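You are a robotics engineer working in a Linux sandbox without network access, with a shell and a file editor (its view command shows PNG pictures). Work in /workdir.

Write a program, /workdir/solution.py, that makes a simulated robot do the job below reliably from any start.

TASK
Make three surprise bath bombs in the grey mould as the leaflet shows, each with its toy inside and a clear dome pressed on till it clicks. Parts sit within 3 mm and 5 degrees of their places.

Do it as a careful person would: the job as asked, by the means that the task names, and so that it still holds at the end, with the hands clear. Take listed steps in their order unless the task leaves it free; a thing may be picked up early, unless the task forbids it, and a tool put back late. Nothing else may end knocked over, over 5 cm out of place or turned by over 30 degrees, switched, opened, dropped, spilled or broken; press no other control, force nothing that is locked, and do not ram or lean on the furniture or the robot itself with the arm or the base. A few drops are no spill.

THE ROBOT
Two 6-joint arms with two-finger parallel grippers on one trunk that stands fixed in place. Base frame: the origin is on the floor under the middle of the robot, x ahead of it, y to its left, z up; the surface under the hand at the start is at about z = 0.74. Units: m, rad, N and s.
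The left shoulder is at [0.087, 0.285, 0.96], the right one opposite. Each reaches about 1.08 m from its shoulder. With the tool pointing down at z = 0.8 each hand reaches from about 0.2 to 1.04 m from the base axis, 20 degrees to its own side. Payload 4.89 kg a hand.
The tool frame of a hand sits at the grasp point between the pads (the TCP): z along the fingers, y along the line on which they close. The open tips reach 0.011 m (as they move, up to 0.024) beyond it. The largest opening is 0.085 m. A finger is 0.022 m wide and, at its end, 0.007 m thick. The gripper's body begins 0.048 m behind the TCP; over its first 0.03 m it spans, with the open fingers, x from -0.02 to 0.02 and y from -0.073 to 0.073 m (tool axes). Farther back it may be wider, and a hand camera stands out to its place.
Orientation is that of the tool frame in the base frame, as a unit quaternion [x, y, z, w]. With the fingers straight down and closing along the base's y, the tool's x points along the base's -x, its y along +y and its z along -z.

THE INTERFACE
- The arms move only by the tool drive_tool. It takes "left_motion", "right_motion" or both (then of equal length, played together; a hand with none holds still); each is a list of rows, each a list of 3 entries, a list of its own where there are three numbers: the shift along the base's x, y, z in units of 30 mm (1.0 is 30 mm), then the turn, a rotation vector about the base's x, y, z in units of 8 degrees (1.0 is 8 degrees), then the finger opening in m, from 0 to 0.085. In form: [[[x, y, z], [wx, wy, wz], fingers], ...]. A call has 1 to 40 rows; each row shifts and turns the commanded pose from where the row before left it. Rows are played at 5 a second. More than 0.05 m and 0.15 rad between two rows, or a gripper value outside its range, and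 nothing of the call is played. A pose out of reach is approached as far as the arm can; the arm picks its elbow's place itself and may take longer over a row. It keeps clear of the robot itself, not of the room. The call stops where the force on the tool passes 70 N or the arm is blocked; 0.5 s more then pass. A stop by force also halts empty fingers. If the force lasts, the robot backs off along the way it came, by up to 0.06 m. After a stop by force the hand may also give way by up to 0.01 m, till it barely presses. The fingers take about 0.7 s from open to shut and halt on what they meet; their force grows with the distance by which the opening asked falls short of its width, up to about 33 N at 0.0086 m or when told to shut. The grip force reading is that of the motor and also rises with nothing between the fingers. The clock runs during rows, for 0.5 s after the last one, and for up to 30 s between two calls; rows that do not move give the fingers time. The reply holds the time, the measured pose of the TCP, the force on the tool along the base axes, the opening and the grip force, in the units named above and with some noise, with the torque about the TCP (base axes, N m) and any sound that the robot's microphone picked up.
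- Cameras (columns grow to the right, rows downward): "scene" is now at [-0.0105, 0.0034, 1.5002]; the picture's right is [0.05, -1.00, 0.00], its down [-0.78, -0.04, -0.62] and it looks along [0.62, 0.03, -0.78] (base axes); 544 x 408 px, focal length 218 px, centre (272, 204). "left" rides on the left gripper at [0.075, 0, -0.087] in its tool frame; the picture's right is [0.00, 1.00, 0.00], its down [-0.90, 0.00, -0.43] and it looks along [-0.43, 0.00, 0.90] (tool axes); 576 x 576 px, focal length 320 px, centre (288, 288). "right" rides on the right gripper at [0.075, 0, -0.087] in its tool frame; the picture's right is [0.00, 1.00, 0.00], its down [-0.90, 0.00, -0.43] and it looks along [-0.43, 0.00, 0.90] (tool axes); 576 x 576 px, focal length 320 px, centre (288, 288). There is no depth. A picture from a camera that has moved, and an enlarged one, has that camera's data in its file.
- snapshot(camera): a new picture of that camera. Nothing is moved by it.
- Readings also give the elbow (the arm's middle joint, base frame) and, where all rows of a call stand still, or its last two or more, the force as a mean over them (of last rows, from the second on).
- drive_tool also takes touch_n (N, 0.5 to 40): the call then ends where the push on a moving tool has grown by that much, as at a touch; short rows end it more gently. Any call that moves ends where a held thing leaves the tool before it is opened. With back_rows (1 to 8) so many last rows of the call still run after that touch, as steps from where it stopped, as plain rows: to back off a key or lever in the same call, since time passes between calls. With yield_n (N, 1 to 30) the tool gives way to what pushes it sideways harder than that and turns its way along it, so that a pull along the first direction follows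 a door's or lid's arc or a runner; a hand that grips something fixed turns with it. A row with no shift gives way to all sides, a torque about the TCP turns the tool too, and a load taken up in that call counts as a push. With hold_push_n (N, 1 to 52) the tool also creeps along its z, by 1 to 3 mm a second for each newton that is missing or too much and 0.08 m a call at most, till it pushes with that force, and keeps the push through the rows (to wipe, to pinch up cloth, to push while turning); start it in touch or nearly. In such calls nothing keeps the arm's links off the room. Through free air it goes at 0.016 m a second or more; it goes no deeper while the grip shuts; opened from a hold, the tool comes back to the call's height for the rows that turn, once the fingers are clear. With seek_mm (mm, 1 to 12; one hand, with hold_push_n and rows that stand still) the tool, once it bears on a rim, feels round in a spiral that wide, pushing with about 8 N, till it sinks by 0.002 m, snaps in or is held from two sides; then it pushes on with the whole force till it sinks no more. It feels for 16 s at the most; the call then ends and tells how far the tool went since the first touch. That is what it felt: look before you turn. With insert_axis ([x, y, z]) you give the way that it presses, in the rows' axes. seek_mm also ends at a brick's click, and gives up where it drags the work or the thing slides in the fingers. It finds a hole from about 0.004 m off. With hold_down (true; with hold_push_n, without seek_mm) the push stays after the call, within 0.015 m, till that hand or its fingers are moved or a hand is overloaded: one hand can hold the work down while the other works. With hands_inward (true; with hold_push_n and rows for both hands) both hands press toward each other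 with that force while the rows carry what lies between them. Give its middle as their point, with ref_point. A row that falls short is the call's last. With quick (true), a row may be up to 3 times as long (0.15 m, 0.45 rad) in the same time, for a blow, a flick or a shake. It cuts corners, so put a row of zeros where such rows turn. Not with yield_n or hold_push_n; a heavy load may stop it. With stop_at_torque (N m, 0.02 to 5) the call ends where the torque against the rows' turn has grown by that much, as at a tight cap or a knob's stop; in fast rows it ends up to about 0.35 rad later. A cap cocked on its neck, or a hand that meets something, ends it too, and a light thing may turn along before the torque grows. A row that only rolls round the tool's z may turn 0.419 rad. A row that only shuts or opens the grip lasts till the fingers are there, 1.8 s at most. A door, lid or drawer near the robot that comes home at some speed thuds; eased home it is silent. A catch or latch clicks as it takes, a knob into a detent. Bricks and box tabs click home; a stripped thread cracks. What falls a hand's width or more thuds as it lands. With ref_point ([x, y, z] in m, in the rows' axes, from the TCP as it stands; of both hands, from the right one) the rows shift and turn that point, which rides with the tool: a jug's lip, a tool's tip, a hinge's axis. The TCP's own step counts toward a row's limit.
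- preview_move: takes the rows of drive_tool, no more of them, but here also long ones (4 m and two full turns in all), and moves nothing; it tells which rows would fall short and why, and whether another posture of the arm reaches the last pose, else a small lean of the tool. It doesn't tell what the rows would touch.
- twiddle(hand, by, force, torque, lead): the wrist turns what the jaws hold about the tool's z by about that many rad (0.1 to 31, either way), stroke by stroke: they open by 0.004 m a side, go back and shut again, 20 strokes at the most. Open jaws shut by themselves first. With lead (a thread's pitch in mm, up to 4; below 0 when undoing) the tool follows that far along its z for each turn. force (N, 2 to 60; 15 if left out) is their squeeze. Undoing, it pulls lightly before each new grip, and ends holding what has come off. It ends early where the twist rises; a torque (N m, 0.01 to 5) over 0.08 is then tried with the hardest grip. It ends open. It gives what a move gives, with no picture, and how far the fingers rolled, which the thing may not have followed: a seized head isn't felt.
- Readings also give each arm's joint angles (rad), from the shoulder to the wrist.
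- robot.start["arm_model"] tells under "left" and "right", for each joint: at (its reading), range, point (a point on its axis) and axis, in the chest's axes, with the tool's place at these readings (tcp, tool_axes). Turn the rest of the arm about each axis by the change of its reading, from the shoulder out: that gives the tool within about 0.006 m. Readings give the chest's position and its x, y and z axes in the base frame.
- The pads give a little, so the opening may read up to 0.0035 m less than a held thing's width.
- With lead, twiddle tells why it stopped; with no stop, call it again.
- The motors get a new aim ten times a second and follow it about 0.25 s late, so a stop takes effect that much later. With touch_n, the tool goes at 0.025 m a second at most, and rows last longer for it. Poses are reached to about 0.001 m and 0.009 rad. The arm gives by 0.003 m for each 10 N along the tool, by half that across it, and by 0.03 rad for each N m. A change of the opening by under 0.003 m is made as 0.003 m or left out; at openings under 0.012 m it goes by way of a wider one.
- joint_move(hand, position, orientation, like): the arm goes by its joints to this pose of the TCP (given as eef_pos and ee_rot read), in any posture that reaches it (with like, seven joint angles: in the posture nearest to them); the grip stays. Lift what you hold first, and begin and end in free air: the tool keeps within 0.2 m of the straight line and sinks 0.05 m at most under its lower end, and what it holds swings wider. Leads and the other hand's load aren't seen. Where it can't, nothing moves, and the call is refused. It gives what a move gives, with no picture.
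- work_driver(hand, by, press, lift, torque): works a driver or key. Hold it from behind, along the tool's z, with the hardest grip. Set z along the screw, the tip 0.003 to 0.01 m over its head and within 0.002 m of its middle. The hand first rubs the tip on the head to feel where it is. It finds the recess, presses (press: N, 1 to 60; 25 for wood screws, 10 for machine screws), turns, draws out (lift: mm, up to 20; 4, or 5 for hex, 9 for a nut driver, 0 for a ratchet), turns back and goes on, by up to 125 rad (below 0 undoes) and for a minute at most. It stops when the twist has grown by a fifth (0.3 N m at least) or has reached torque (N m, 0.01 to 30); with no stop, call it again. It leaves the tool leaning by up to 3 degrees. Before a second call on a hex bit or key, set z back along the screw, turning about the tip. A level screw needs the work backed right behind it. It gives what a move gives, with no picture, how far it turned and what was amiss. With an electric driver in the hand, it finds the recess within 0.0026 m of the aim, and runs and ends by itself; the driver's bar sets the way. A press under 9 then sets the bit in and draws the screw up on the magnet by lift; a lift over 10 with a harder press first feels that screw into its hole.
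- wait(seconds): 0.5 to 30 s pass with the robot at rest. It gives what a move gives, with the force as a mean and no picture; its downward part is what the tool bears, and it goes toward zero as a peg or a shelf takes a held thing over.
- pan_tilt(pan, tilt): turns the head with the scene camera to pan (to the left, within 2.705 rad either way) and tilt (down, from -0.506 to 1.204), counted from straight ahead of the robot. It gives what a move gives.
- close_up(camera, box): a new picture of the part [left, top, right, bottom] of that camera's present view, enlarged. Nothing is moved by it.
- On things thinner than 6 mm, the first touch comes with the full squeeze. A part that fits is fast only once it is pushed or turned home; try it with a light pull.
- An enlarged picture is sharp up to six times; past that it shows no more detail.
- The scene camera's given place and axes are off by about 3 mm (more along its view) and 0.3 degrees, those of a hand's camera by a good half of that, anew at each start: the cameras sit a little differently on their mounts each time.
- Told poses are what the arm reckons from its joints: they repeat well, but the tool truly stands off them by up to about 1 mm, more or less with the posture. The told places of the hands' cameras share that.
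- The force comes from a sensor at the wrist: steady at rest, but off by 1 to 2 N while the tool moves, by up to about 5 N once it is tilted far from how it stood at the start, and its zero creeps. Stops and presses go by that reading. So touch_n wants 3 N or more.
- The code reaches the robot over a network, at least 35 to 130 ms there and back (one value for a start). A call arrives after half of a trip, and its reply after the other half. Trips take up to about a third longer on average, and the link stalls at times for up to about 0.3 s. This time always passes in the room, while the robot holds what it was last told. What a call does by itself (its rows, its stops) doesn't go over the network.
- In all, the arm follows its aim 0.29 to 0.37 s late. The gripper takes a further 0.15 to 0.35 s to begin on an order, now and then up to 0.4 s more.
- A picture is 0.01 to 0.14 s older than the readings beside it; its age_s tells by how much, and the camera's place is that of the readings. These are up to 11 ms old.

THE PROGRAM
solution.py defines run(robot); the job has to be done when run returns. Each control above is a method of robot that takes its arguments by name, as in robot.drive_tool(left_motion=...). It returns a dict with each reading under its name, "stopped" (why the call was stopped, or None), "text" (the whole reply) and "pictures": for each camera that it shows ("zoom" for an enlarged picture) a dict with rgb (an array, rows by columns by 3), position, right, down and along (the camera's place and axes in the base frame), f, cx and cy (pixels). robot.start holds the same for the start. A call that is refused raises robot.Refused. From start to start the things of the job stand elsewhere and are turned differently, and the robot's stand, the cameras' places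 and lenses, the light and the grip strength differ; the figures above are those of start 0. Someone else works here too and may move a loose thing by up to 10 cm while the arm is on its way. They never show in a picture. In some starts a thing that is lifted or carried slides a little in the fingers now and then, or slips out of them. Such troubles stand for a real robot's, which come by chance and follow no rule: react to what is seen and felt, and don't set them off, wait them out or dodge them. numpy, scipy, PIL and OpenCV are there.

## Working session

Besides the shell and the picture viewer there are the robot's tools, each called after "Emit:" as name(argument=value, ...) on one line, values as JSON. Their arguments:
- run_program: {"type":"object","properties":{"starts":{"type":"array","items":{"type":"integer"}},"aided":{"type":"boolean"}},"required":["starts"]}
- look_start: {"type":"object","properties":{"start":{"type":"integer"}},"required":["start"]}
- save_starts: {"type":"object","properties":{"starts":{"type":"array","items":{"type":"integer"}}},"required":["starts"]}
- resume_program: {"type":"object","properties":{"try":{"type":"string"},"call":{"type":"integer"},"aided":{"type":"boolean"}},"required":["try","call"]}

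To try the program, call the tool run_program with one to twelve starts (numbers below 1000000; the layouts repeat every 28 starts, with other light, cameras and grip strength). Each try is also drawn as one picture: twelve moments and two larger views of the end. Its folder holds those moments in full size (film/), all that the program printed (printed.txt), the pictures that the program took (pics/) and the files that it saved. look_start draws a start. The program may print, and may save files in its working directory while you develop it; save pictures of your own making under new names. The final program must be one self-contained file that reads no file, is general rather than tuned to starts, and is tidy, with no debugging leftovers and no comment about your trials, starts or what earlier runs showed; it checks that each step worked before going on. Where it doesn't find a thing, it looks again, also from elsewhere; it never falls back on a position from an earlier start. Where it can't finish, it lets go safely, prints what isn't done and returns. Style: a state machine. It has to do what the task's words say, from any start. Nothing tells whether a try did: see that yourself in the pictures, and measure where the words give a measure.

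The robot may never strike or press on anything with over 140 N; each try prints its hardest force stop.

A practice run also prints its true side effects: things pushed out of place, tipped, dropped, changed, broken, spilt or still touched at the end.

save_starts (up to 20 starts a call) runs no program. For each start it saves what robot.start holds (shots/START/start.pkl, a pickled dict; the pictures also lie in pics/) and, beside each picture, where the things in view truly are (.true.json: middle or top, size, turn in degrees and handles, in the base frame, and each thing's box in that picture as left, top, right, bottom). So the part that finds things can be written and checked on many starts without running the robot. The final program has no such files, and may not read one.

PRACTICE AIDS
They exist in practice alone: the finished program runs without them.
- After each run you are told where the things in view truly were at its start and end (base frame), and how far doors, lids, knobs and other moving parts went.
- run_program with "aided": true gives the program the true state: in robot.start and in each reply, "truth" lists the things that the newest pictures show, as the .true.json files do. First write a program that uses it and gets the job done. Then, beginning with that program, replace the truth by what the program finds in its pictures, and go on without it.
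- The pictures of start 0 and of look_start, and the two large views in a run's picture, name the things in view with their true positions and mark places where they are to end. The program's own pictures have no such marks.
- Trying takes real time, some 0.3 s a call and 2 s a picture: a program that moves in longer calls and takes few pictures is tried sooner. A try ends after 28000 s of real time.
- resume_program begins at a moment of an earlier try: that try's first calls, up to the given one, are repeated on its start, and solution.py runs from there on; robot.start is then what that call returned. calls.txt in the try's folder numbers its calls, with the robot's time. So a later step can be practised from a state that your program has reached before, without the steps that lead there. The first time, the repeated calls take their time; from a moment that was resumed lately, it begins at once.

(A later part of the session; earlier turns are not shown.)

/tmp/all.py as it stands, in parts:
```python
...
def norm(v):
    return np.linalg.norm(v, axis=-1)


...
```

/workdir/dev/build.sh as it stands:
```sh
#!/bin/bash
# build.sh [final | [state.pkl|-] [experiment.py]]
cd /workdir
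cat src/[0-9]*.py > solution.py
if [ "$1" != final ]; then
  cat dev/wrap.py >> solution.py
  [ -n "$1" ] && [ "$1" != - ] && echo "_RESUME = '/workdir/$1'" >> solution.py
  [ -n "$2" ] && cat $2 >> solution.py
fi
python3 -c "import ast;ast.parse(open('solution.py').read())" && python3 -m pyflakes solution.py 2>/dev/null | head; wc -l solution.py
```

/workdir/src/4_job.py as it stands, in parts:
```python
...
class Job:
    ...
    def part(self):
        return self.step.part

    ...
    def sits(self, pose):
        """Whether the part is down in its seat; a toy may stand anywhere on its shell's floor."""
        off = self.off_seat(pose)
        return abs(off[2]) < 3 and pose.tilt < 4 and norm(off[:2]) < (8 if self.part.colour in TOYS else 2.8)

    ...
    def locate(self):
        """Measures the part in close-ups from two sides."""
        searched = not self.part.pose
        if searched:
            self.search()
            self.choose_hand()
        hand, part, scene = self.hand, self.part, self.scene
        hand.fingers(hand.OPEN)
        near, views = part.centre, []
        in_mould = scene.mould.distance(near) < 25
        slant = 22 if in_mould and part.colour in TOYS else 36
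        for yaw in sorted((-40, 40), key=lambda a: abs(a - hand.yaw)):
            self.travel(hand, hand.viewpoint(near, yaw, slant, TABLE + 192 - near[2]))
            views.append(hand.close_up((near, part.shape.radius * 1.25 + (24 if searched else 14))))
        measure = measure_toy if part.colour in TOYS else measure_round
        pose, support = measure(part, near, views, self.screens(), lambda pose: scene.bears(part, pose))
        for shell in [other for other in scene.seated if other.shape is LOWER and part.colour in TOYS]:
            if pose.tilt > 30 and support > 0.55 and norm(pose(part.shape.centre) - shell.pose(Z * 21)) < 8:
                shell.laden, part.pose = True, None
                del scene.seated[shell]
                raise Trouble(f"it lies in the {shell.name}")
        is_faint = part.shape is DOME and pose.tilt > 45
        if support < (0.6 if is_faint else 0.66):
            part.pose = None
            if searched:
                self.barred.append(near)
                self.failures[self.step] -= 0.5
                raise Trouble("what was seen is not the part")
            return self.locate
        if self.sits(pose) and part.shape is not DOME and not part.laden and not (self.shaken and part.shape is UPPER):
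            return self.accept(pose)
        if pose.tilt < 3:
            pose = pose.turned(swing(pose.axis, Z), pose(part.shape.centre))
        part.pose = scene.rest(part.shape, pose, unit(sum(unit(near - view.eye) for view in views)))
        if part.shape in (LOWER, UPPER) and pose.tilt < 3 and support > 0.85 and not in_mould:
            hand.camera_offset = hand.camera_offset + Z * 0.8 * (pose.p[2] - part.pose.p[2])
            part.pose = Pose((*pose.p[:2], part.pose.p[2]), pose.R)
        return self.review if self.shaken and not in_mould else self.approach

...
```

```bash
cd /workdir; python3 dev/stack.py 1 450 runs/074_start261/f009_locate.jpg runs/074_start261/f010_approach.jpg; cat src/2_vision.py
```

```text
# ---------------------------------------------------------------- pictures

# Hue, its tolerance, least and greatest saturation.
COLOURS = {
    "pink": (342, 12, 0.28, 0.68), "blue": (212, 20, 0.28, 0.85), "green": (122, 25, 0.22, 0.62),
    "yellow": (52, 8, 0.38, 0.78), "purple": (272, 25, 0.17, 0.45), "white": (0, 360, -1, 0.17),
    "duck": (50, 14, 0.72, 2), "fish": (24, 11, 0.60, 2), "frog": (120, 28, 0.40, 2),
    "wood": (44, 22, 0.14, 0.52)}
# What may be taken for what; the clear domes have the colour None.
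LOOK_ALIKES = {"frog": ["green"], "green": ["frog"], "duck": ["yellow"], "yellow": ["duck"], "white": [None],
               None: ["pink", "blue", "green", "white", "yellow", "purple"]}
GLARE = 0.965
TONE = np.float32([[0.6, 0.6, 0.6], [1.4, -1.4, 0], [0.8, 0.8, -1.6]])

Fit = namedtuple("Fit", "pose support")


def sample(image, pixels):
    """The image's values at pixel places that need not be whole numbers."""
    flat = np.float32(pixels).reshape(-1, pixels.shape[-2], 2)
    values = cv2.remap(image, flat, None, cv2.INTER_LINEAR, borderMode=cv2.BORDER_REPLICATE)
    return values.reshape(pixels.shape[:-1] + image.shape[2:])


def likeness(rgb, colour, leeway=0):
    """From 0 to 1: how well each pixel matches a named colour, which may be paler by the leeway."""
    hsv = cv2.cvtColor(rgb.reshape(1, -1, 3), cv2.COLOR_RGB2HSV).reshape(rgb.shape)
    hue, tolerance, least, greatest = COLOURS[colour]
    margins = [(tolerance - np.abs(wrap(hsv[..., 0] - hue))) / 5, (hsv[..., 1] + leeway - least) / 0.08,
               (greatest - hsv[..., 1]) / 0.08, (hsv[..., 2] - (0.3 if colour == "white" else 0.09)) / 0.05]
    return np.clip(0.5 + np.min(margins, 0), 0, 1)


class View:
    """One picture of a hand camera, with that hand's fingers masked out."""

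    def __init__(self, picture, tool, opening, offset=np.zeros(3), gains=1):
        u, _, vt = np.linalg.svd(np.array([picture[k] for k in ("right", "down", "along")], float))
        self.axes, self.tool = u @ vt, tool
        self.eye = np.array(picture["position"]) * 1000 + tool.R @ offset
        self.f, self.middle = picture["f"], np.array([picture["cx"], picture["cy"]]) - 0.5
        self.raw = cv2.GaussianBlur(np.float32(picture["rgb"]) / 255, (0, 0), 0.6)
        self.rgb = np.minimum(self.raw * gains, np.min(gains))
        self.size = np.array(self.rgb.shape[1::-1])
        self.clear = np.zeros(self.rgb.shape[:2], np.float32)
        self.clear[3:-3, 3:-3] = 1
        for corners in Gripper(opening).in_view if opening is not None else ():
            hull = cv2.convexHull(np.int32(self.project(tool(corners))))
            cv2.fillConvexPoly(self.clear, hull, 0)
            cv2.polylines(self.clear, [hull], True, 0, int(2 + self.f / 60))

    def project(self, points):
        q = (points - self.eye) @ self.axes.T
        return q[..., :2] / np.maximum(q[..., 2:], 1) * self.f + self.middle

    def shows(self, points):
        return sample(self.clear, self.project(points)) > 0.99

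    def colours(self, points):
        return sample(self.rgb, self.project(points))

    @cached_property
    def tone(self):
        return cv2.GaussianBlur(np.sqrt(self.raw) @ TONE.T, (0, 0), 0.8)

    def dazzled(self, points, normals):
        """Where both sides of an edge are too bright for the camera to tell apart."""
        sides = [sample(self.raw, self.project(points + side * normals)) for side in (-1, 1)]
        return np.min(sides, (0, 2)) > GLARE

    @cached_property
    def least_edge(self):
        """The least change across an edge that stands out from the grain."""
        return max(0.012, 2.2 * float(np.median(norm(self.tone[3::4, ::4] - self.tone[:-3:4, ::4]))))

    def outline(self, shape, pose, screens=()):
        """The shape's visible edge points and their normals, in the base frame."""
        points, tangents = shape.outline(pose.local(self.eye))
        points = pose(points)
        seen = self.shows(points)
        for thing in screens:
            seen &= ~shaded(thing.shape, thing.pose.local(points), thing.pose.local(self.eye))
        return points[seen], unit(np.cross(tangents @ pose.R.T, points - self.eye))[seen]

    def edges(self, points, normals, reach):
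        """For each point, the way along its normal to the best edge, and how sure that edge is."""
        pixels = self.project(points)
        per_mm = self.project(points + normals) - pixels
        pixel = 1 / np.median(norm(per_mm))
        reach = max(reach, 2 * pixel)
        step = max(pixel / 2, reach / 30)
        gap, count = int(np.ceil(max(1.2 * pixel, 0.2) / step)), int(reach / step) + 1
        t = np.arange(-count - gap, count + gap + 1) * step
        line = pixels[:, None] + t[:, None] * per_mm[:, None]
        aside = (per_mm[:, ::-1] * (1, -1) * max(pixel, 0.2))[:, None]
        tones = sum(sample(self.tone, line + k * aside) for k in (-2, -1, 0, 1, 2)) / 5
        change, t = norm(tones[:, 2 * gap:] - tones[:, :-2 * gap]), t[gap + 1:-gap - 1]
        before, at, after = change[:, :-2], change[:, 1:-1], change[:, 2:]
        worth = ((at >= before) & (at > after)) * at / (at + 5 * self.least_edge) * np.exp(-(t / reach) ** 2)
        best = np.arange(len(points)), worth.argmax(1)
        before, at, after = before[best], at[best], after[best]
        offset = t[best[1]] + step * np.clip((before - after) / (2 * (before + after - 2 * at) - 1e-9), -1, 1)
        return offset, np.clip(at / self.least_edge - 0.7, 0, 1) * (worth[best] > 0)

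    def slide(self, points, normals, reach):
        """The shift across the line of sight that lays these edge points best on the picture's."""
        middle = points.mean(0)
        step = max(0.5, reach / 20, 0.8 * norm(middle - self.eye) / self.f)
        ticks = np.arange(-reach, reach + step / 2, step)
        shifts = np.array(list(product(ticks, ticks))) @ np.array(across(middle - self.eye))
        moves = (self.project(middle + shifts) - self.project(middle))[:, None]
        inner, outer = (sample(self.tone, self.project(points + s * step * normals) + moves) for s in (-1, 1))
        change = norm(inner - outer)
        return shifts[(change / (change + 4 * self.least_edge)).mean(1).argmax()]


def triangulate(views, points, guess):
    """The point nearest to the lines from each view's eye through its point."""
    A, b = np.eye(3) * 1e-3, guess * 1e-3
    for view, point in zip(views, points):
        way = unit(point - view.eye)
        flat = np.eye(3) - np.outer(way, way)
        A, b = A + flat, b + flat @ point
    return np.linalg.solve(A, b)


def slide_onto(shape, pose, views, reach, screens=()):
    """Shifts a pose till the shape's outline lies on the edges in each view."""
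    centre, used, points = pose(shape.centre), [], []
    for view in views:
        edge, normals = view.outline(shape, pose, screens)
        if len(edge) > 15:
            used.append(view)
            points.append(centre + view.slide(edge[::2], normals[::2], reach))
    return pose.moved(triangulate(used, points, centre) - centre)


def refine(shape, pose, views, slack, reaches=(2.5, 1.5, 1.0, 0.6, 0.6), screens=(), frame=np.eye(3),
           anchor=None):
    """Fits a shape to the edges in the views.

    slack holds how far it may lie from the anchor pose along and about the frame's axes. The
    fit's support is the share of the outline that lies on an edge; glare counts for part of one.
    """
    anchor, count = anchor or pose, 6 + 3 * len(views)
    spread = np.r_[slack, np.full(count - 6, 0.4 if len(views) > 1 else 1e-3)]
    drift, support = np.zeros((len(views), 3)), 0.0
    for reach in reaches:
        centre, found = pose(shape.centre), []
        for i, view in enumerate(views):
            points, normals = view.outline(shape, pose.moved(drift[i]), screens)
            if len(points) < 15:
                continue
            row = np.zeros((len(points), count))
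            row[:, :3], row[:, 6 + 3 * i:9 + 3 * i] = normals @ frame, normals
            row[:, 3:6] = np.radians(np.cross(points - centre, normals)) @ frame
            found.append((row, *view.edges(points, normals, reach), view.dazzled(points, normals)))
        if not found:
            return Fit(pose, 0.0)
        rows, offsets, sureness, dazzled = joined(found)
        sureness *= ~dazzled
        off_anchor = np.r_[(centre - anchor(shape.centre)) @ frame, turn_vector(pose.R @ anchor.R.T) @ frame,
                           drift.ravel()]
        pixel = np.mean([norm(centre - view.eye) / view.f for view in views])
        change = np.zeros(count)
        for scale in np.maximum(reach * np.array([0.6, 0.35, 0.25]), 0.4 * pixel):
            weight = sureness / (1 + ((offsets - rows @ change) / scale) ** 2) * 600 * len(views) / len(rows)
            change = np.linalg.solve(rows.T * weight @ rows + np.diag(spread ** -2.0),
                                     rows.T * weight @ offsets - off_anchor / spread ** 2)
        pose = pose.turned(turn(frame @ change[3:6], norm(change[3:6])), centre).moved(frame @ change[:3])
        drift += change[6:].reshape(-1, 3)
        on_edge = np.abs(offsets - rows @ change) < max(reach / 2, 0.8 * pixel)
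        support = float(np.mean(sureness * on_edge + 0.55 * dazzled))
    return Fit(pose, support)


def slide_level(shape, pose, view, reach, screens=()):
    """Shifts a pose at its own height till the shape's outline lies on the edges in a view."""
    centre = pose(shape.centre)
    sight = slide_onto(shape, pose, [view], reach, screens)(shape.centre) - view.eye
    return pose.moved(view.eye + sight * (centre[2] - view.eye[2]) / sight[2] - centre)


def find_again(thing, view, screens):
    """Fits a thing that should not have moved to a new view."""
    starts = (thing.pose, slide_level(thing.shape, thing.pose, view, 3, screens))
    rise = 0.1 if angle_between(view.eye - thing.centre, Z) < 58 else 1.5      # a flat view tells the height
    fits = [refine(thing.shape, start, [view], (2, 2, rise, 0.1, 0.1, 0.1), screens=screens) for start in starts]
    return fits[fits[1].support > fits[0].support + 0.03]


def colour_share(thing, pose, views, screens=()):
    """How much of what lies just inside the thing's outline has its colour; glare counts half."""
    shares, centre = [], pose(thing.shape.centre)
    for view in views:
        points, _ = view.outline(thing.shape, pose, screens)
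        points = centre + 0.75 * (points - centre)
        if len(points):
            glare = sample(view.raw, view.project(points)).max(-1) > GLARE
            alike = likeness(view.colours(points), thing.colour, 0.06)
            shares += list(np.maximum(alike, glare / 2)[view.shows(points)])
    return float(np.mean(shares)) if shares else 0.0


def measure_round(thing, near, views, screens, is_possible):
    """The pose of a shell or dome near a point.

    One that fits badly upright is tried tipped every way, and then tipped less and less from the best fit so far.
    """
    shape = thing.shape
    best = upright = Fit(Pose(near - shape.centre), 0.0)
    rough = [(0, 360), (25, 60), (180, 360), (90, 30), (140, 45), (55, 45), (115, 30), (160, 60)]
    for count, (tip, step) in enumerate(rough + [(25, 45), (12, 60), (6, 60), (3, 90)]):
        base, reach = (upright.pose, 26 if tip else 14) if count < len(rough) else (best.pose, 4)
        for yaw in range(0, 360, step):
            start = base.turned(turn(base.R @ turn(Z, yaw) @ X, tip), base(shape.centre))
            start = slide_onto(shape, start, views, reach, screens)
            for reaches in ((1.5, 1.5, 1, 0.6, 0.6), (4, 3, 2, 1.5, 1, 0.6, 0.6)):
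                fit = refine(shape, start, views, (4, 4, 4, 15, 15, 15), reaches, screens)
                if fit.support > best.support + 0.01 and is_possible(fit.pose):
                    best = fit
        if best.support > (0.8 if best.pose.tilt < 5 or best.pose.tilt > 175 else 0.88):
            break
    return upright if thing.colour and colour_share(thing, best.pose, views, screens) < 0.3 else best


def toy_patches(thing, view, near, leeway):
    """The toy's colour patch in a view at each roll: its middle, the axes and the patches."""
    middle = near
    for size in (1.7, 1.2, 1.2):
        way = unit(middle - view.eye)
        frame = np.transpose([*across(way), way])
        points = middle + size * PATCH @ frame.T
        weights = likeness(view.colours(points), thing.colour, leeway) * view.shows(points)
        labels, count = ndimage.label(ndimage.binary_dilation(weights.reshape(41, 41) > 0.5))
        if not count:
            return None
        weights *= labels.ravel() == 1 + np.argmax(ndimage.sum(weights, labels.ravel(), np.arange(count) + 1))
        middle = weights @ points / weights.sum()
    frames = np.array([frame @ turn(Z, roll) for roll in range(0, 360, 10)])
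    patches = likeness(view.colours(middle + PATCH @ frames.transpose(0, 2, 1)), thing.colour, leeway)
    return middle, frames, np.array([soften(patch) for patch in patches])


def toy_guesses(thing, near, views, leeway):
    """The likeliest poses of a toy, by comparing its colour patch in the views with its portraits."""
    for _ in range(2):
        seen = [toy_patches(thing, view, near, leeway) for view in views]
        if any(s is None for s in seen):
            return
        near = triangulate(views, [s[0] for s in seen], near)
    frames, middles, portraits = thing.shape.portraits
    turns = (seen[0][1][None] @ frames.transpose(0, 2, 1)[:, None]).reshape(-1, 3, 3)
    mismatch, chosen, tried = 0, [], []
    for _, axes, patches in seen:
        table = (portraits ** 2).sum(1)[:, None] + (patches ** 2).sum(1) - 2 * portraits @ patches.T
        way = (axes[0][:, 2] @ turns @ frames[:, :, 2].T).argmax(1)
        roll = (np.einsum("nij,nj->ni", turns, frames[way, :, 0]) @ axes[:, :, 0].T).argmax(1)
        mismatch = mismatch + table[way, roll]
        chosen.append(way)
    for i in np.argsort(mismatch)[:300]:
        if all(np.trace(turns[i].T @ R) < 2.7 for R in tried) and len(tried) < 5:
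            tried.append(turns[i])
            origins = [s[0] - turns[i] @ middles[way[i]] for s, way in zip(seen, chosen)]
            yield Pose(triangulate(views, origins, np.mean(origins, 0)), turns[i])


def measure_toy(thing, near, views, screens, is_possible):
    """The pose of a toy that may lie any way up, from its colour patch and then its edges."""
    shape, upright = thing.shape, Pose(near - thing.shape.centre)
    best = Fit(upright, 0.0)

    def all_round(rolls):
        for roll, yaw in product(rolls, range(0, 360, 20)):
            yield slide_onto(shape, upright.turned(turn(Z, yaw) @ turn(X, roll), near), views, 8, screens)

    by_colour = [toy_guesses(thing, near, views, leeway) for leeway in (0, 0.13, 0.26, -0.2)]
    for guesses in (*by_colour, all_round([0]), all_round([90, -90, 180])):
        for guess in guesses:
            fit = refine(shape, guess, views, (3, 3, 3, 15, 15, 15), (2, 1.5, 1, 1, 0.6, 0.6), screens)
            if fit.support > best.support and is_possible(fit.pose):
                best = fit if colour_share(thing, fit.pose, views, screens) > 0.3 else best
        if best.support > 0.85:
            break
    return best


def white_balance(view):
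    """The gains that take out a camera's colour cast, judged by how it shows its own black fingers."""
    fingers = view.raw[cv2.erode(1 - view.clear, np.ones((25, 25))) > 0]
    tint = fingers[np.abs(fingers.max(1) - 0.22) < 0.18].mean(0) / (1.05, 1, 0.95)
    return np.float32((tint[1] / tint) ** 0.65)


def camera_error(view, opening):
    """Where the camera truly sits, from how it sees its own pads: (offset, support)."""
    hand, fits = Gripper(opening), []
    for depth in (-5, 0, 5):
        start = slide_onto(hand, view.tool.moved(depth * unit(view.tool.p - view.eye)), [view], 6)
        fits.append(refine(hand, start, [view], (4, 4, 4, 0.01, 0.01, 0.01), (2, 1.5, 1, 0.7, 0.7), anchor=view.tool))
    pose, support = max(fits, key=lambda fit: fit.support)
    return -view.tool.local(pose.p), support


class Chart:
    """Pictures resampled as a map of one level plane, a cell to the millimetre."""

    LOW, HIGH = np.array([330, -660]), np.array([880, 660])
    CELLS = np.stack(np.meshgrid(*map(np.arange, LOW, HIGH), indexing="ij"), -1).astype(np.float32)

    def __init__(self, views, z):
        points = np.insert(self.CELLS, 2, z, -1)
        self.rgb, nearest = np.zeros(points.shape, np.float32), np.full(points.shape[:2], np.inf)
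        for view in views:
            pixels, distance = view.project(points), norm(points - view.eye)
            better = (sample(view.clear, pixels) > 0.99) & (distance < np.minimum(nearest, 1.8 * (view.eye[2] - z)))
            self.rgb[better], nearest[better] = sample(view.rgb, pixels)[better], distance[better]
        self.seen = np.float32(np.isfinite(nearest))

    @staticmethod
    def shifted(layer, by):
        """The layer as read at an offset from each cell."""
        return cv2.warpAffine(layer, np.float32([[1, 0, -by[1]], [0, 1, -by[0]]]), layer.shape[::-1])

    def mean_in_ring(self, layer, inner, outer):
        r = np.hypot(*np.ogrid[-outer:outer + 1, -outer:outer + 1])
        kernel = np.float32((r >= inner) & (r <= outer))
        return cv2.filter2D(layer * self.seen, -1, kernel / kernel.sum(), borderType=cv2.BORDER_CONSTANT)

    def blobs(self, colour, inner, outer):
        """How well each cell is the middle of a spot of that colour and size."""
        layer = likeness(self.rgb, colour)
        around = self.mean_in_ring(layer + 0.6 * (1 - self.seen), outer, outer + 6)
        return self.mean_in_ring(layer, 0, inner) - 1.5 * around

    def rims(self, radius, flattenings=()):
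        """How well each cell is the middle of a thin, pale ring, round or so much flattened."""
        pale = np.log(self.rgb[..., 2] + 0.03) - 0.6 * np.log(self.rgb[..., 0] + 0.03)
        inside, ridges = cv2.erode(self.seen, np.ones((13, 13))), []
        for yaw in range(0, 180, 15):
            out, along, _ = turn(Z, yaw).T
            line = sum(self.shifted(pale, k * along) for k in (-3, -1, 1, 3)) / 4
            ridge = line - np.maximum(self.shifted(line, 3.5 * out), self.shifted(line, -3.5 * out))
            ridge = np.clip((ridge - 0.01) / 0.05, 0, 1) * inside
            ridge = np.max([self.shifted(ridge, k * out) * (1 - 0.1 * abs(k)) for k in range(-3, 4)], 0)
            ridges += [(ridge, out), (ridge, -out)]
        ovals = [np.eye(3)] + [np.eye(3) - flattening * np.outer(way, way)
                               for flattening in flattenings for way in circle(1, count=12)[0][:6]]
        return np.max([sum(self.shifted(ridge, radius * oval @ unit(oval @ out)) for ridge, out in ridges)
                       for oval in ovals], 0) / len(ridges)

    def peaks(self, score, least, spacing, count):
        """The best places of a score, as (score, (x, y))."""
        found, score = [], score.copy()
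        while len(found) < count and score.max() > least:
            cell = np.unravel_index(score.argmax(), score.shape)
            found.append((float(score[cell]), self.LOW + np.array(cell, float)))
            cv2.circle(score, (int(cell[1]), int(cell[0])), spacing, -1, -1)
        return found

    def match(self, terms, yaws, allowed):
        """The best level pose for a pattern of (colour, points, weight), and its score."""
        layers = {colour: cv2.blur(likeness(self.rgb, colour) * self.seen, (7, 7))[::3, ::3].copy()
                  for colour, _, _ in terms}
        best = Fit(None, -np.inf)
        for yaw in yaws:
            score = sum(self.shifted(layers[colour], turn(Z, yaw) @ point / 3) * (weight / len(points))
                        for colour, points, weight in terms for point in points)
            score[~allowed[::3, ::3]] = -np.inf
            cell = np.unravel_index(score.argmax(), score.shape)
            if score[cell] > best.support:
                best = Fit(Pose((*(self.LOW + 3 * np.array(cell)), TABLE), turn(Z, yaw)), float(score[cell]))
        return best


def find_board(chart, views, side):
    """The pose of the board on one side of the robot, or None."""
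    terms = [("wood", rectangle(*(BOARD.HALF - 6), 0, 6)[0], 1), ("wood", rectangle(*(BOARD.HALF + 6), 0, 6)[0], -1)]
    pose, score = chart.match(terms, range(-12, 13, 3), side * chart.CELLS[..., 1] > 60)
    return refine(BOARD, pose, views, (5, 5, 0.01, 0.01, 0.01, 4), (6, 4, 3)).pose if score > 0.4 else None


def find_mould(chart, allowed):
    """The rough pose of the mould within the allowed cells, by its pale plate and its dots, or None."""
    terms = [("white", rectangle(*(MOULD.HALF - 6), 0, 4)[0], 0.4),
             ("white", rectangle(*(MOULD.HALF + 7), 0, 4)[0], -0.4)]
    terms += [(colour, [dot], 0.2) for (colour, _, _), dot in zip(RECIPE, MOULD.DOTS)]
    pose, score = chart.match(terms, range(0, 360, 4), allowed)
    return pose if score > 0.42 else None


def find_leaflet_foot(chart, beyond):
    """The x at which the pale leaflet begins behind the boards."""
    pale = np.median(chart.rgb[:, np.abs(chart.CELLS[0, :, 1]) < 170, 1], 1)
    rise = ndimage.uniform_filter1d(pale, 5)[6:] - ndimage.uniform_filter1d(pale, 5)[:-6]
    x = chart.CELLS[3:-3, 0, 0]
    return float(x[np.argmax(np.where((x > beyond + 5) & (x < beyond + 45), rise, -1))])
```

View /tmp/a.png

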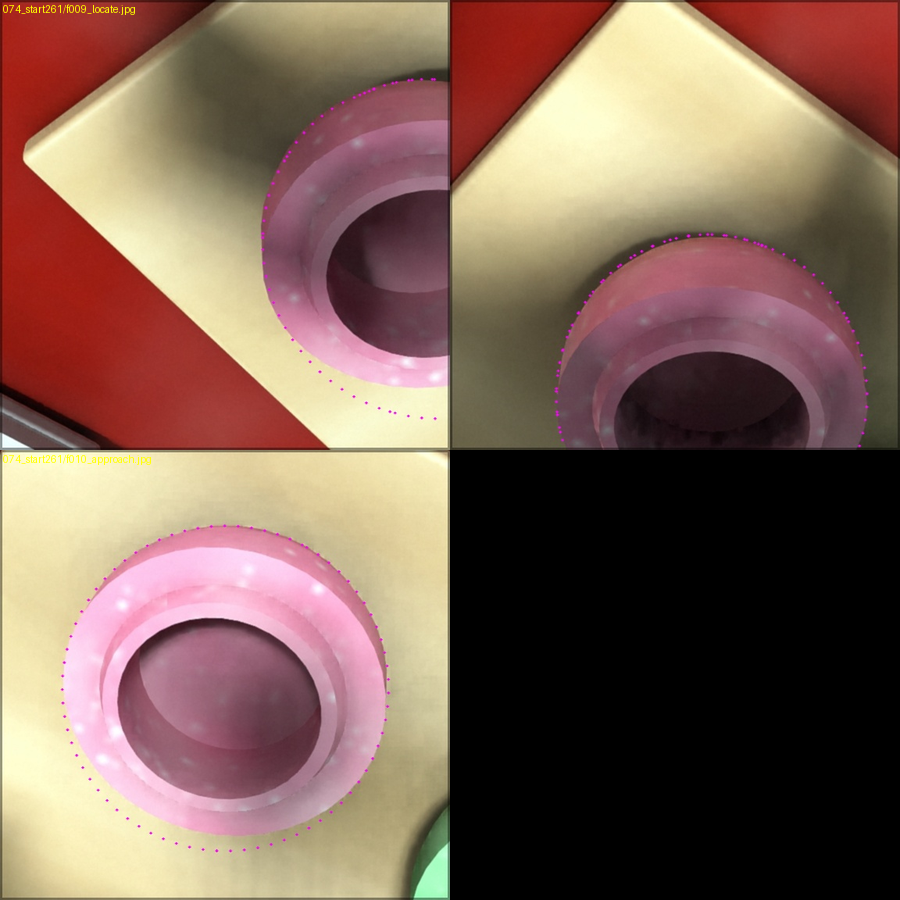

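```bash
cd /workdir; python3 - <<'E'
import sys
sys.path.insert(0,'dev'); from sub import sub
sub('4_job.py',
("""        near, views = part.centre, []
""","""        near, margin, views = part.centre, 24 if searched else 14, []
"""),
("""part.shape.radius * 1.25 + (24 if searched else 14))))""","""part.shape.radius * 1.25 + margin)))"""),
("""            return self.locate
        if self.sits(pose) and""","""            return self.locate
        if norm(pose(part.shape.centre) - near) > margin:      # the close-ups may have cut it off
            part.pose = pose
            self.failures[self.step] += 0.5
            return self.next_step
        if self.sits(pose) and"""))
E
ls runs/074_start261/*.pkl | head -3; cat dev/one.py; dev/build.sh runs/074_start261/state_35.pkl dev/one.py; sed -n 1,260p src/3_hand.py
```

```text
runs/074_start261/state_107.pkl
runs/074_start261/state_132.pkl
runs/074_start261/state_157.pkl
_next = Job.next_step
def _one(self):
    if _ST.setdefault("seated", len(self.scene.seated)) < len(self.scene.seated): return None
    return _next(self)
Job.next_step = _one
_load0 = _load
def _load(path, spy):
    import glob
    here = np.array(spy.start["right_eef_pos"] + spy.start["left_eef_pos"]) * 1000
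    def dist(p):
        j = _load0(p, spy); return norm(np.r_[j.right.pose.p, j.left.pose.p] - here) + abs(_ST["t"] - spy.start["time_s"])
    return _load0(min(path.split("+"), key=dist), spy)
1967 solution.py


# ---------------------------------------------------------------- hands

APPROACH, MOST_LEAN = 55.0, 62.0


class Trouble(Exception):
    """A move or a check did not go as it should."""


def pointing_down(yaw):
    """The tool's rotation with the fingers down; at yaw 0 the camera is on the robot's side."""
    return turn(Z, yaw) @ np.diag([-1.0, 1.0, -1.0])


class Hand:
    """One arm with its gripper and camera."""

    CAMERA = np.array([75.0, 0.0, -87.0])
    OPEN, WRIST, REACH = 85, 242, 820

    def __init__(self, robot, name, side):
        self.robot, self.name, self.side = robot, name, side
        model = robot.start["arm_model"][name]
        self.base = np.add(model["point"][0], robot.start["chest position"]) * 1000
        self.elbow_out = abs(np.subtract(model["tcp"], model["point"][0]) @ model["axis"][1]) * 1000
        self.camera_offset = np.zeros(3)
        self.asked, self.held, self.clicked = self.OPEN, None, False
        self.read(robot.start)
        self.lens = View(robot.start["pictures"][name], self.pose, self.width)
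        self.gains = white_balance(self.lens)

    def read(self, reply):
        self.pose = Pose(np.array(reply[self.name + "_eef_pos"]) * 1000,
                         Rotation.from_quat(reply[self.name + "_ee_rot"]).as_matrix())
        self.width = reply[self.name + "_width"] * 1000
        sounds = [line for line in reply["text"].splitlines() if line.startswith("heard")]
        self.clicked |= any("snap" in line or "click" in line for line in sounds)

    def wrist(self, pose):
        """The arm's bearing and the roll of its last joint at a tool pose."""
        out = (pose.p - self.WRIST * pose.axis - self.base)[:2]
        swivel = bearing(out) + self.side * np.degrees(np.arcsin(min(1, self.elbow_out / norm(out))))
        ahead = np.cross(pose.axis, turn(Z, swivel) @ Y)
        return swivel, np.degrees(np.arctan2(np.cross(ahead, pose.R[:, 0]) @ pose.axis, -ahead @ pose.R[:, 0]))

    @property
    def yaw(self):
        """The tool's present turn about the upright."""
        return sum(self.wrist(self.pose))

    def wrist_joints(self, pose):
        """Where the wrist's last two bends lie at a tool pose."""
        ahead = unit(np.cross(pose.axis, turn(Z, self.wrist(pose)[0]) @ Y))
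        return pose.p - self.WRIST * pose.axis - np.outer((0, 100), ahead)

    def spare_reach(self, pose):
        """By how much the upper arm and forearm could still stretch at a tool pose."""
        span = norm(self.wrist_joints(pose)[1] - self.base)
        return self.REACH - np.sqrt(max(0, span ** 2 - self.elbow_out ** 2))

    def way(self, start, goal, step=35.0):
        """Poses on the straight way to a goal, rolling the way round that the wrist allows."""
        ends = []
        for pose in (start, goal):
            lean, about = swing(-Z, pose.axis), sum(self.wrist(pose))
            yaw = Pose(R=lean.T @ pose.R @ pointing_down(0)).yaw
            ends.append(np.r_[pose.p, turn_vector(lean), about + wrap(yaw - about)])
        change = ends[1] - ends[0]
        count = int(max(norm(change[:3]) / step, (norm(change[3:6]) + abs(change[6])) / 7.5)) + 1
        return [Pose(v[:3], turn(v[3:6], norm(v[3:6])) @ pointing_down(v[6]))
                for v in np.linspace(*ends, count + 1)[1:]]

    def rows(self, poses):
        """The rows of drive_tool that lead from the present pose through these."""
        return [[list((b.p - a.p) / 30), list(turn_vector(b.R @ a.R.T) / 8), self.asked / 1000]
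                for a, b in zip([self.pose] + poses, poses)]

    def can_reach(self, pose):
        """Whether the arm can get to a pose, and from there back along the fingers and up."""
        back = pose.moved(-(APPROACH + 10) * pose.axis)
        rows = self.rows(self.way(self.pose, back)[::3] + [pose, back, back.moved(Z * 60)])
        try:
            return "fall short" not in self.robot.preview_move(**{self.name + "_motion": rows})["text"]
        except self.robot.Refused:
            return False

    def drive(self, poses, **options):
        """Plays the poses and returns the last reply; a lost load is a trouble."""
        poses = poses + poses[-1:]
        while poses:
            batch, poses = poses[:40], poses[40:]
            reply = self.robot.drive_tool(**{self.name + "_motion": self.rows(batch)}, **options)
            self.read(reply)
            if self.held and self.width < self.asked + 1:
                self.held = None
                raise Trouble("it slipped out")
            if reply["stopped"]:
                break
        return reply

    def follow(self, poses):
        """Goes through free air."""
        stopped = self.drive(poses)["stopped"]
        if not stopped and norm(self.pose.p - poses[-1].p) > 3:
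            stopped = self.drive(self.way(self.pose, poses[-1]))["stopped"]
        if stopped or norm(self.pose.p - poses[-1].p) > 6:
            raise Trouble("the hand was held up")

    def go(self, goal, step=35.0):
        self.follow(self.way(self.pose, goal, step))

    def shift(self, by, step=10.0):
        self.go(self.pose.moved(by), step)

    def feel(self, goal, force, step):
        """Goes toward a goal till it touches; returns the reply."""
        return self.drive(self.way(self.pose, goal, step), touch_n=force)

    def fingers(self, opening):
        if opening != self.asked:
            self.asked = opening
            self.drive([self.pose] * 3)

    def cloud(self):
        """Points on the hand and on what it holds, in the tool frame."""
        points = gripper(round(self.width)).cloud
        return np.concatenate([points, self.held.pose(self.held.shape.cloud)]) if self.held else points

    def viewpoint(self, point, yaw, slant, height):
        """The tool pose whose camera is so high over a point and sees it at that slant."""
        R = pointing_down(yaw)
        return Pose(point + height * (Z + R[:, 0] * np.tan(np.radians(slant))) - R @ self.CAMERA, R)

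    def snapshot(self):
        picture = self.robot.snapshot(camera=self.name)["pictures"][self.name]
        return View(picture, self.pose, self.width, self.camera_offset, self.gains)

    def close_up(self, *balls):
        """An enlarged view that holds the given (centre, radius) balls."""
        points = np.concatenate([centre + radius * np.r_[np.eye(3), -np.eye(3)] for centre, radius in balls])
        pixels = self.lens.project(self.lens.tool(self.pose.local(points)))
        half = np.clip(np.ptp(pixels, axis=0).max() / 2, 24, self.lens.size.min() / 2)
        middle = np.clip((pixels.min(0) + pixels.max(0)) / 2, half, self.lens.size - half)
        box = [float(v) for v in np.clip(np.r_[middle - half, middle + half], 0, np.tile(self.lens.size, 2))]
        picture = self.robot.close_up(camera=self.name, box=box)["pictures"]["zoom"]
        return View(picture, self.pose, self.width, self.camera_offset, self.gains)


class Hold(namedtuple("Hold", "shape pose width")):
    """A shape between the pads: its pose in the tool frame and its width there."""

    @property
    def squeeze(self):
        """The opening that grips it firmly."""
        return 6 if isinstance(self.shape, Toy) else round(self.width) - (4 if self.shape is DOME else 7)

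    @property
    def offers_top(self):
        """Whether a shell or dome is held by its wall and points away from the hand."""
        return self.shape in WIDTHS and abs(self.pose.axis[1]) < 0.2 and self.pose.axis[2] > 0.4


# ---------------------------------------------------------------- the table

class Scene:
    """What is known of the table: where things are, and how much room there is between them."""

    DEPTH = 275     # from the leaflet's foot to the table's front edge
    CLUTTER = [((10, -900, 0), (900, -520, 80)),        # tray, from the middle of the leaflet's foot
               ((4, 350, 0), (900, 900, 25)),           # scale
               ((150, -900, 0), (900, 900, 150))]       # the row at the back

    def __init__(self, boards, mould, leaflet_foot):
        self.boards, self.mould, self.back = boards, mould, leaflet_foot
        self.parts, self.seated = [], {}
        cells = np.insert(Chart.CELLS, 2, TABLE + 20, -1)
        self.open_table = (self.behind(cells) > 5) & (cells[..., 0] > self.back - self.DEPTH - 15)

    def board(self, hand):
        return self.boards[hand.side < 0]

    def others(self, *left_out):
        return [part for part in self.parts if part.pose and part not in left_out]

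    def place_mould(self, pose):
        self.mould.pose = pose
        for part, in_mould in self.seated.items():
            part.pose = pose @ in_mould

    def ground(self, points):
        """The distance from the table, the boards and the mould."""
        table = box_distance(points, (self.back - self.DEPTH, -2000, 0), (2000, 2000, TABLE))
        return np.min([table] + [thing.distance(points) for thing in self.boards + [self.mould]], 0)

    def height(self, x, y):
        """The level of the table, board or mould at a place."""
        return max(TABLE, TABLE + 20 - self.ground(np.array([x, y, TABLE + 20])) // 0.5 * 0.5)

    def behind(self, points):
        """The distance from the leaning leaflet and the things that stand beside it."""
        points = points - (self.back, np.mean([board.pose.p[1] for board in self.boards]), TABLE)
        leaflet = np.maximum(points @ (-0.81, 0, 0.58), np.abs(points[..., 1]) - 222)
        jug = np.maximum(box_distance(points, (77, -440, 0), (77, -386, 900)) - 61, points[..., 2] - 147)
        return np.min([leaflet, jug] + [box_distance(points, *box) for box in self.CLUTTER], 0)

    def crowding(self, points, *left_out):
        """A cost that grows as the points come near anything; from 20 on they would strike it."""
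        low = points[points[:, 2] < TABLE + 90]
        gap = self.behind(points).min()
        cost = max(0, 8 - gap) * 0.8 + max(0, -gap) * 2
        if len(low):
            gap = self.ground(low).min()
            cost += max(0, 2 - gap) + max(0, 0.7 - gap) * 30
            for part in self.others(*left_out):
                near = low[norm(low - part.centre) < 55]
                gap = part.distance(near).min() if len(near) else np.inf
                cost += max(0, 9 - gap) * 0.5 + max(0, 2.5 - gap) * 4
        return cost

    def rest(self, shape, pose, sight):
        """Moves a measured pose along the line of sight till the shape lies on what is under it."""
        gap = self.ground(pose(shape.cloud)).min()
        lies_flat = pose.tilt < 3 or isinstance(shape, Toy)
        return pose.moved(sight * gap / -sight[2]) if lies_flat and abs(gap) < 3.5 else pose

    def bears(self, part, pose):
        """Whether a part at this pose would rest on something, neither afloat nor sunk in."""
        points = pose(part.shape.cloud)
        firm = min([self.ground(points).min()] + [other.distance(points).min() for other in self.seated])
        return firm > -5 and min([firm] + [other.distance(points).min() for other in self.others(part)]) < 6

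    def refresh(self, views, left_out=(), barred=(), strict=True):
        """Finds anew the loose parts that are not where they were, or were not found yet.

        Unless strict, it also takes domes that have tipped over, and spots that may be something else.
        """
        chart = Chart(views, TABLE + 18)
        loose = [part for part in self.parts if part not in self.seated and part not in left_out]
        scores = {}
        for part in loose:
            if part.colour in scores:
                continue
            if part.shape is DOME:
                scores[None] = Chart(views, TABLE + 7).rims(27.4)
                if not strict:
                    scores[None] = np.maximum(scores[None], Chart(views, TABLE + 42).rims(27.4, (0.2, 0.4)))
            else:
                scores[part.colour] = chart.blobs(part.colour, *((7, 16) if part.colour in TOYS else (20, 30)))
        seen = chart.mean_in_ring(chart.seen, 0, 30)
        for part in loose:
            if part.pose:
                around = norm(chart.CELLS - part.centre[:2]) < 14
                if around.any() and seen[around].min() > 0.97 and scores[part.colour][around].max() < self.least(part):
                    part.pose = None
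        for part in loose:
            if not part.pose:
                free = self.open_table.copy()
                for other in self.others():
```

Emit:
resume_program(try="074_start261", call=35, aided=true)

```text
start 261: the program ran to its end; ended at 129 s after 31 calls; force stops 0; side effects: none; picture: runs/075_start261/film.png
truly, at the start (base frame, m): three cup mould middle [0.566, -0.113, 0.749], turned 105.0 degrees; lower shell middle [0.54, 0.079, 0.761], turned 5.0 degrees; tiny toy duck middle [0.507, -0.273, 0.75], turned -2.0 degrees; upper shell middle [0.648, 0.177, 0.759], turned -90.0 degrees; lower shell middle [0.598, 0.259, 0.761], turned 11.0 degrees; tiny toy fish middle [0.539, -0.504, 0.758], turned 130.0 degrees; upper shell middle [0.724, 0.191, 0.759], turned 1.0 degrees; lower shell middle [0.571, 0.166, 0.761], turned 138.0 degrees; tiny toy frog middle [0.69, -0.251, 0.75], turned -44.0 degrees; upper shell middle [0.689, 0.057, 0.759], turned 90.0 degrees; mould dome middle [0.66, -0.317, 0.773], turned -90.0 degrees; mould dome middle [0.66, -0.405, 0.773], turned -90.0 degrees; mould dome middle [0.547, -0.377, 0.773], turned 133.0 degrees; toy and dome board middle [0.62, -0.405, 0.744], turned -90.0 degrees; kitchen scale tare button middle [0.767, 0.29, 0.759], slid to -0.0 (shut 0.0, open 0.002); shell board middle [0.62, 0.185, 0.744], turned -90.0 degrees
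truly, at the end (base frame, m): three cup mould middle [0.566, -0.113, 0.749], turned 105.0 degrees; lower shell middle [0.581, -0.192, 0.761], turned 19.0 degrees; tiny toy duck middle [0.507, -0.273, 0.75], turned -2.0 degrees; tiny toy fish middle [0.539, -0.504, 0.758], turned 130.0 degrees; tiny toy frog middle [0.69, -0.251, 0.75], turned -44.0 degrees; upper shell middle [0.689, 0.057, 0.759], turned 90.0 degrees; mould dome middle [0.66, -0.317, 0.773], turned -90.0 degrees; mould dome middle [0.66, -0.405, 0.773], turned -90.0 degrees; mould dome middle [0.547, -0.377, 0.773], turned 133.0 degrees; toy and dome board middle [0.62, -0.405, 0.744], turned -90.0 degrees; leaflet middle [0.832, -0.11, 0.873], turned -90.0 degrees; strip and cover board middle [0.67, -0.372, 0.558], turned -90.0 degrees; shell board middle [0.62, 0.185, 0.744], turned -90.0 degrees; measuring jug middle [0.815, -0.525, 0.812], turned -90.0 degrees
truly, parts that move: kitchen scale tare button slides from 0 (shut) to 2 (open) mm: -0 at the start, -0 to -0 on the way, -0 at the end
128 VERDICT BAD [('T', None), ('U', None), ('D', None)] | BAD [('L', None), ('T', None), ('U', None), ('D', None)] | BAD [('L', None), ('T', None), ('U', None), ('D', None)]
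```

```bash
cd /workdir; cp -r src /tmp/src_075; cat dev/e_drop.py; dev/build.sh - dev/e_drop.py
```

```text
_drive0 = Hand.drive; _RNG = []; _DROPPED = set()
def _drive(self, poses, **options):
    if not _RNG: _RNG.append(np.random.default_rng(int(abs(self.robot.start["pictures"]["scene"]["position"][0]) * 1e7) + _SEED))
    rng = _RNG[0]
    key = (len(_JOB[0].scene.seated) if _JOB and _JOB[0].scene else 0, _ST["state"])
    if self.held and _ST["state"] in ("aim", "set_in") and key not in _DROPPED and len(poses) < 39:
        _DROPPED.add(key)
        if rng.random() < (0.33 if _ST["state"] == "aim" else 0.07):
            k = int(len(poses) * rng.random() ** 0.6); rows = self.rows(poses[:k + 4])
            for row in rows[k:]: row[2] = (self.width + 5) / 1000
            self.read(self.robot.drive_tool(**{self.name + "_motion": rows + [[[0, 0, 0], [0, 0, 0], rows[-1][2]]] * 2}))
            self.held = None; self.asked = round(self.width)
            raise Trouble("DROP at %s" % poses[min(k + 1, len(poses) - 1)].p.round())
    return _drive0(self, poses, **options)
Hand.drive = _drive
_JOB = []; _SEED = 0
def _exp(job): _JOB.append(job); Job.run(job)
_EXP = _exp
1973 solution.py
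```

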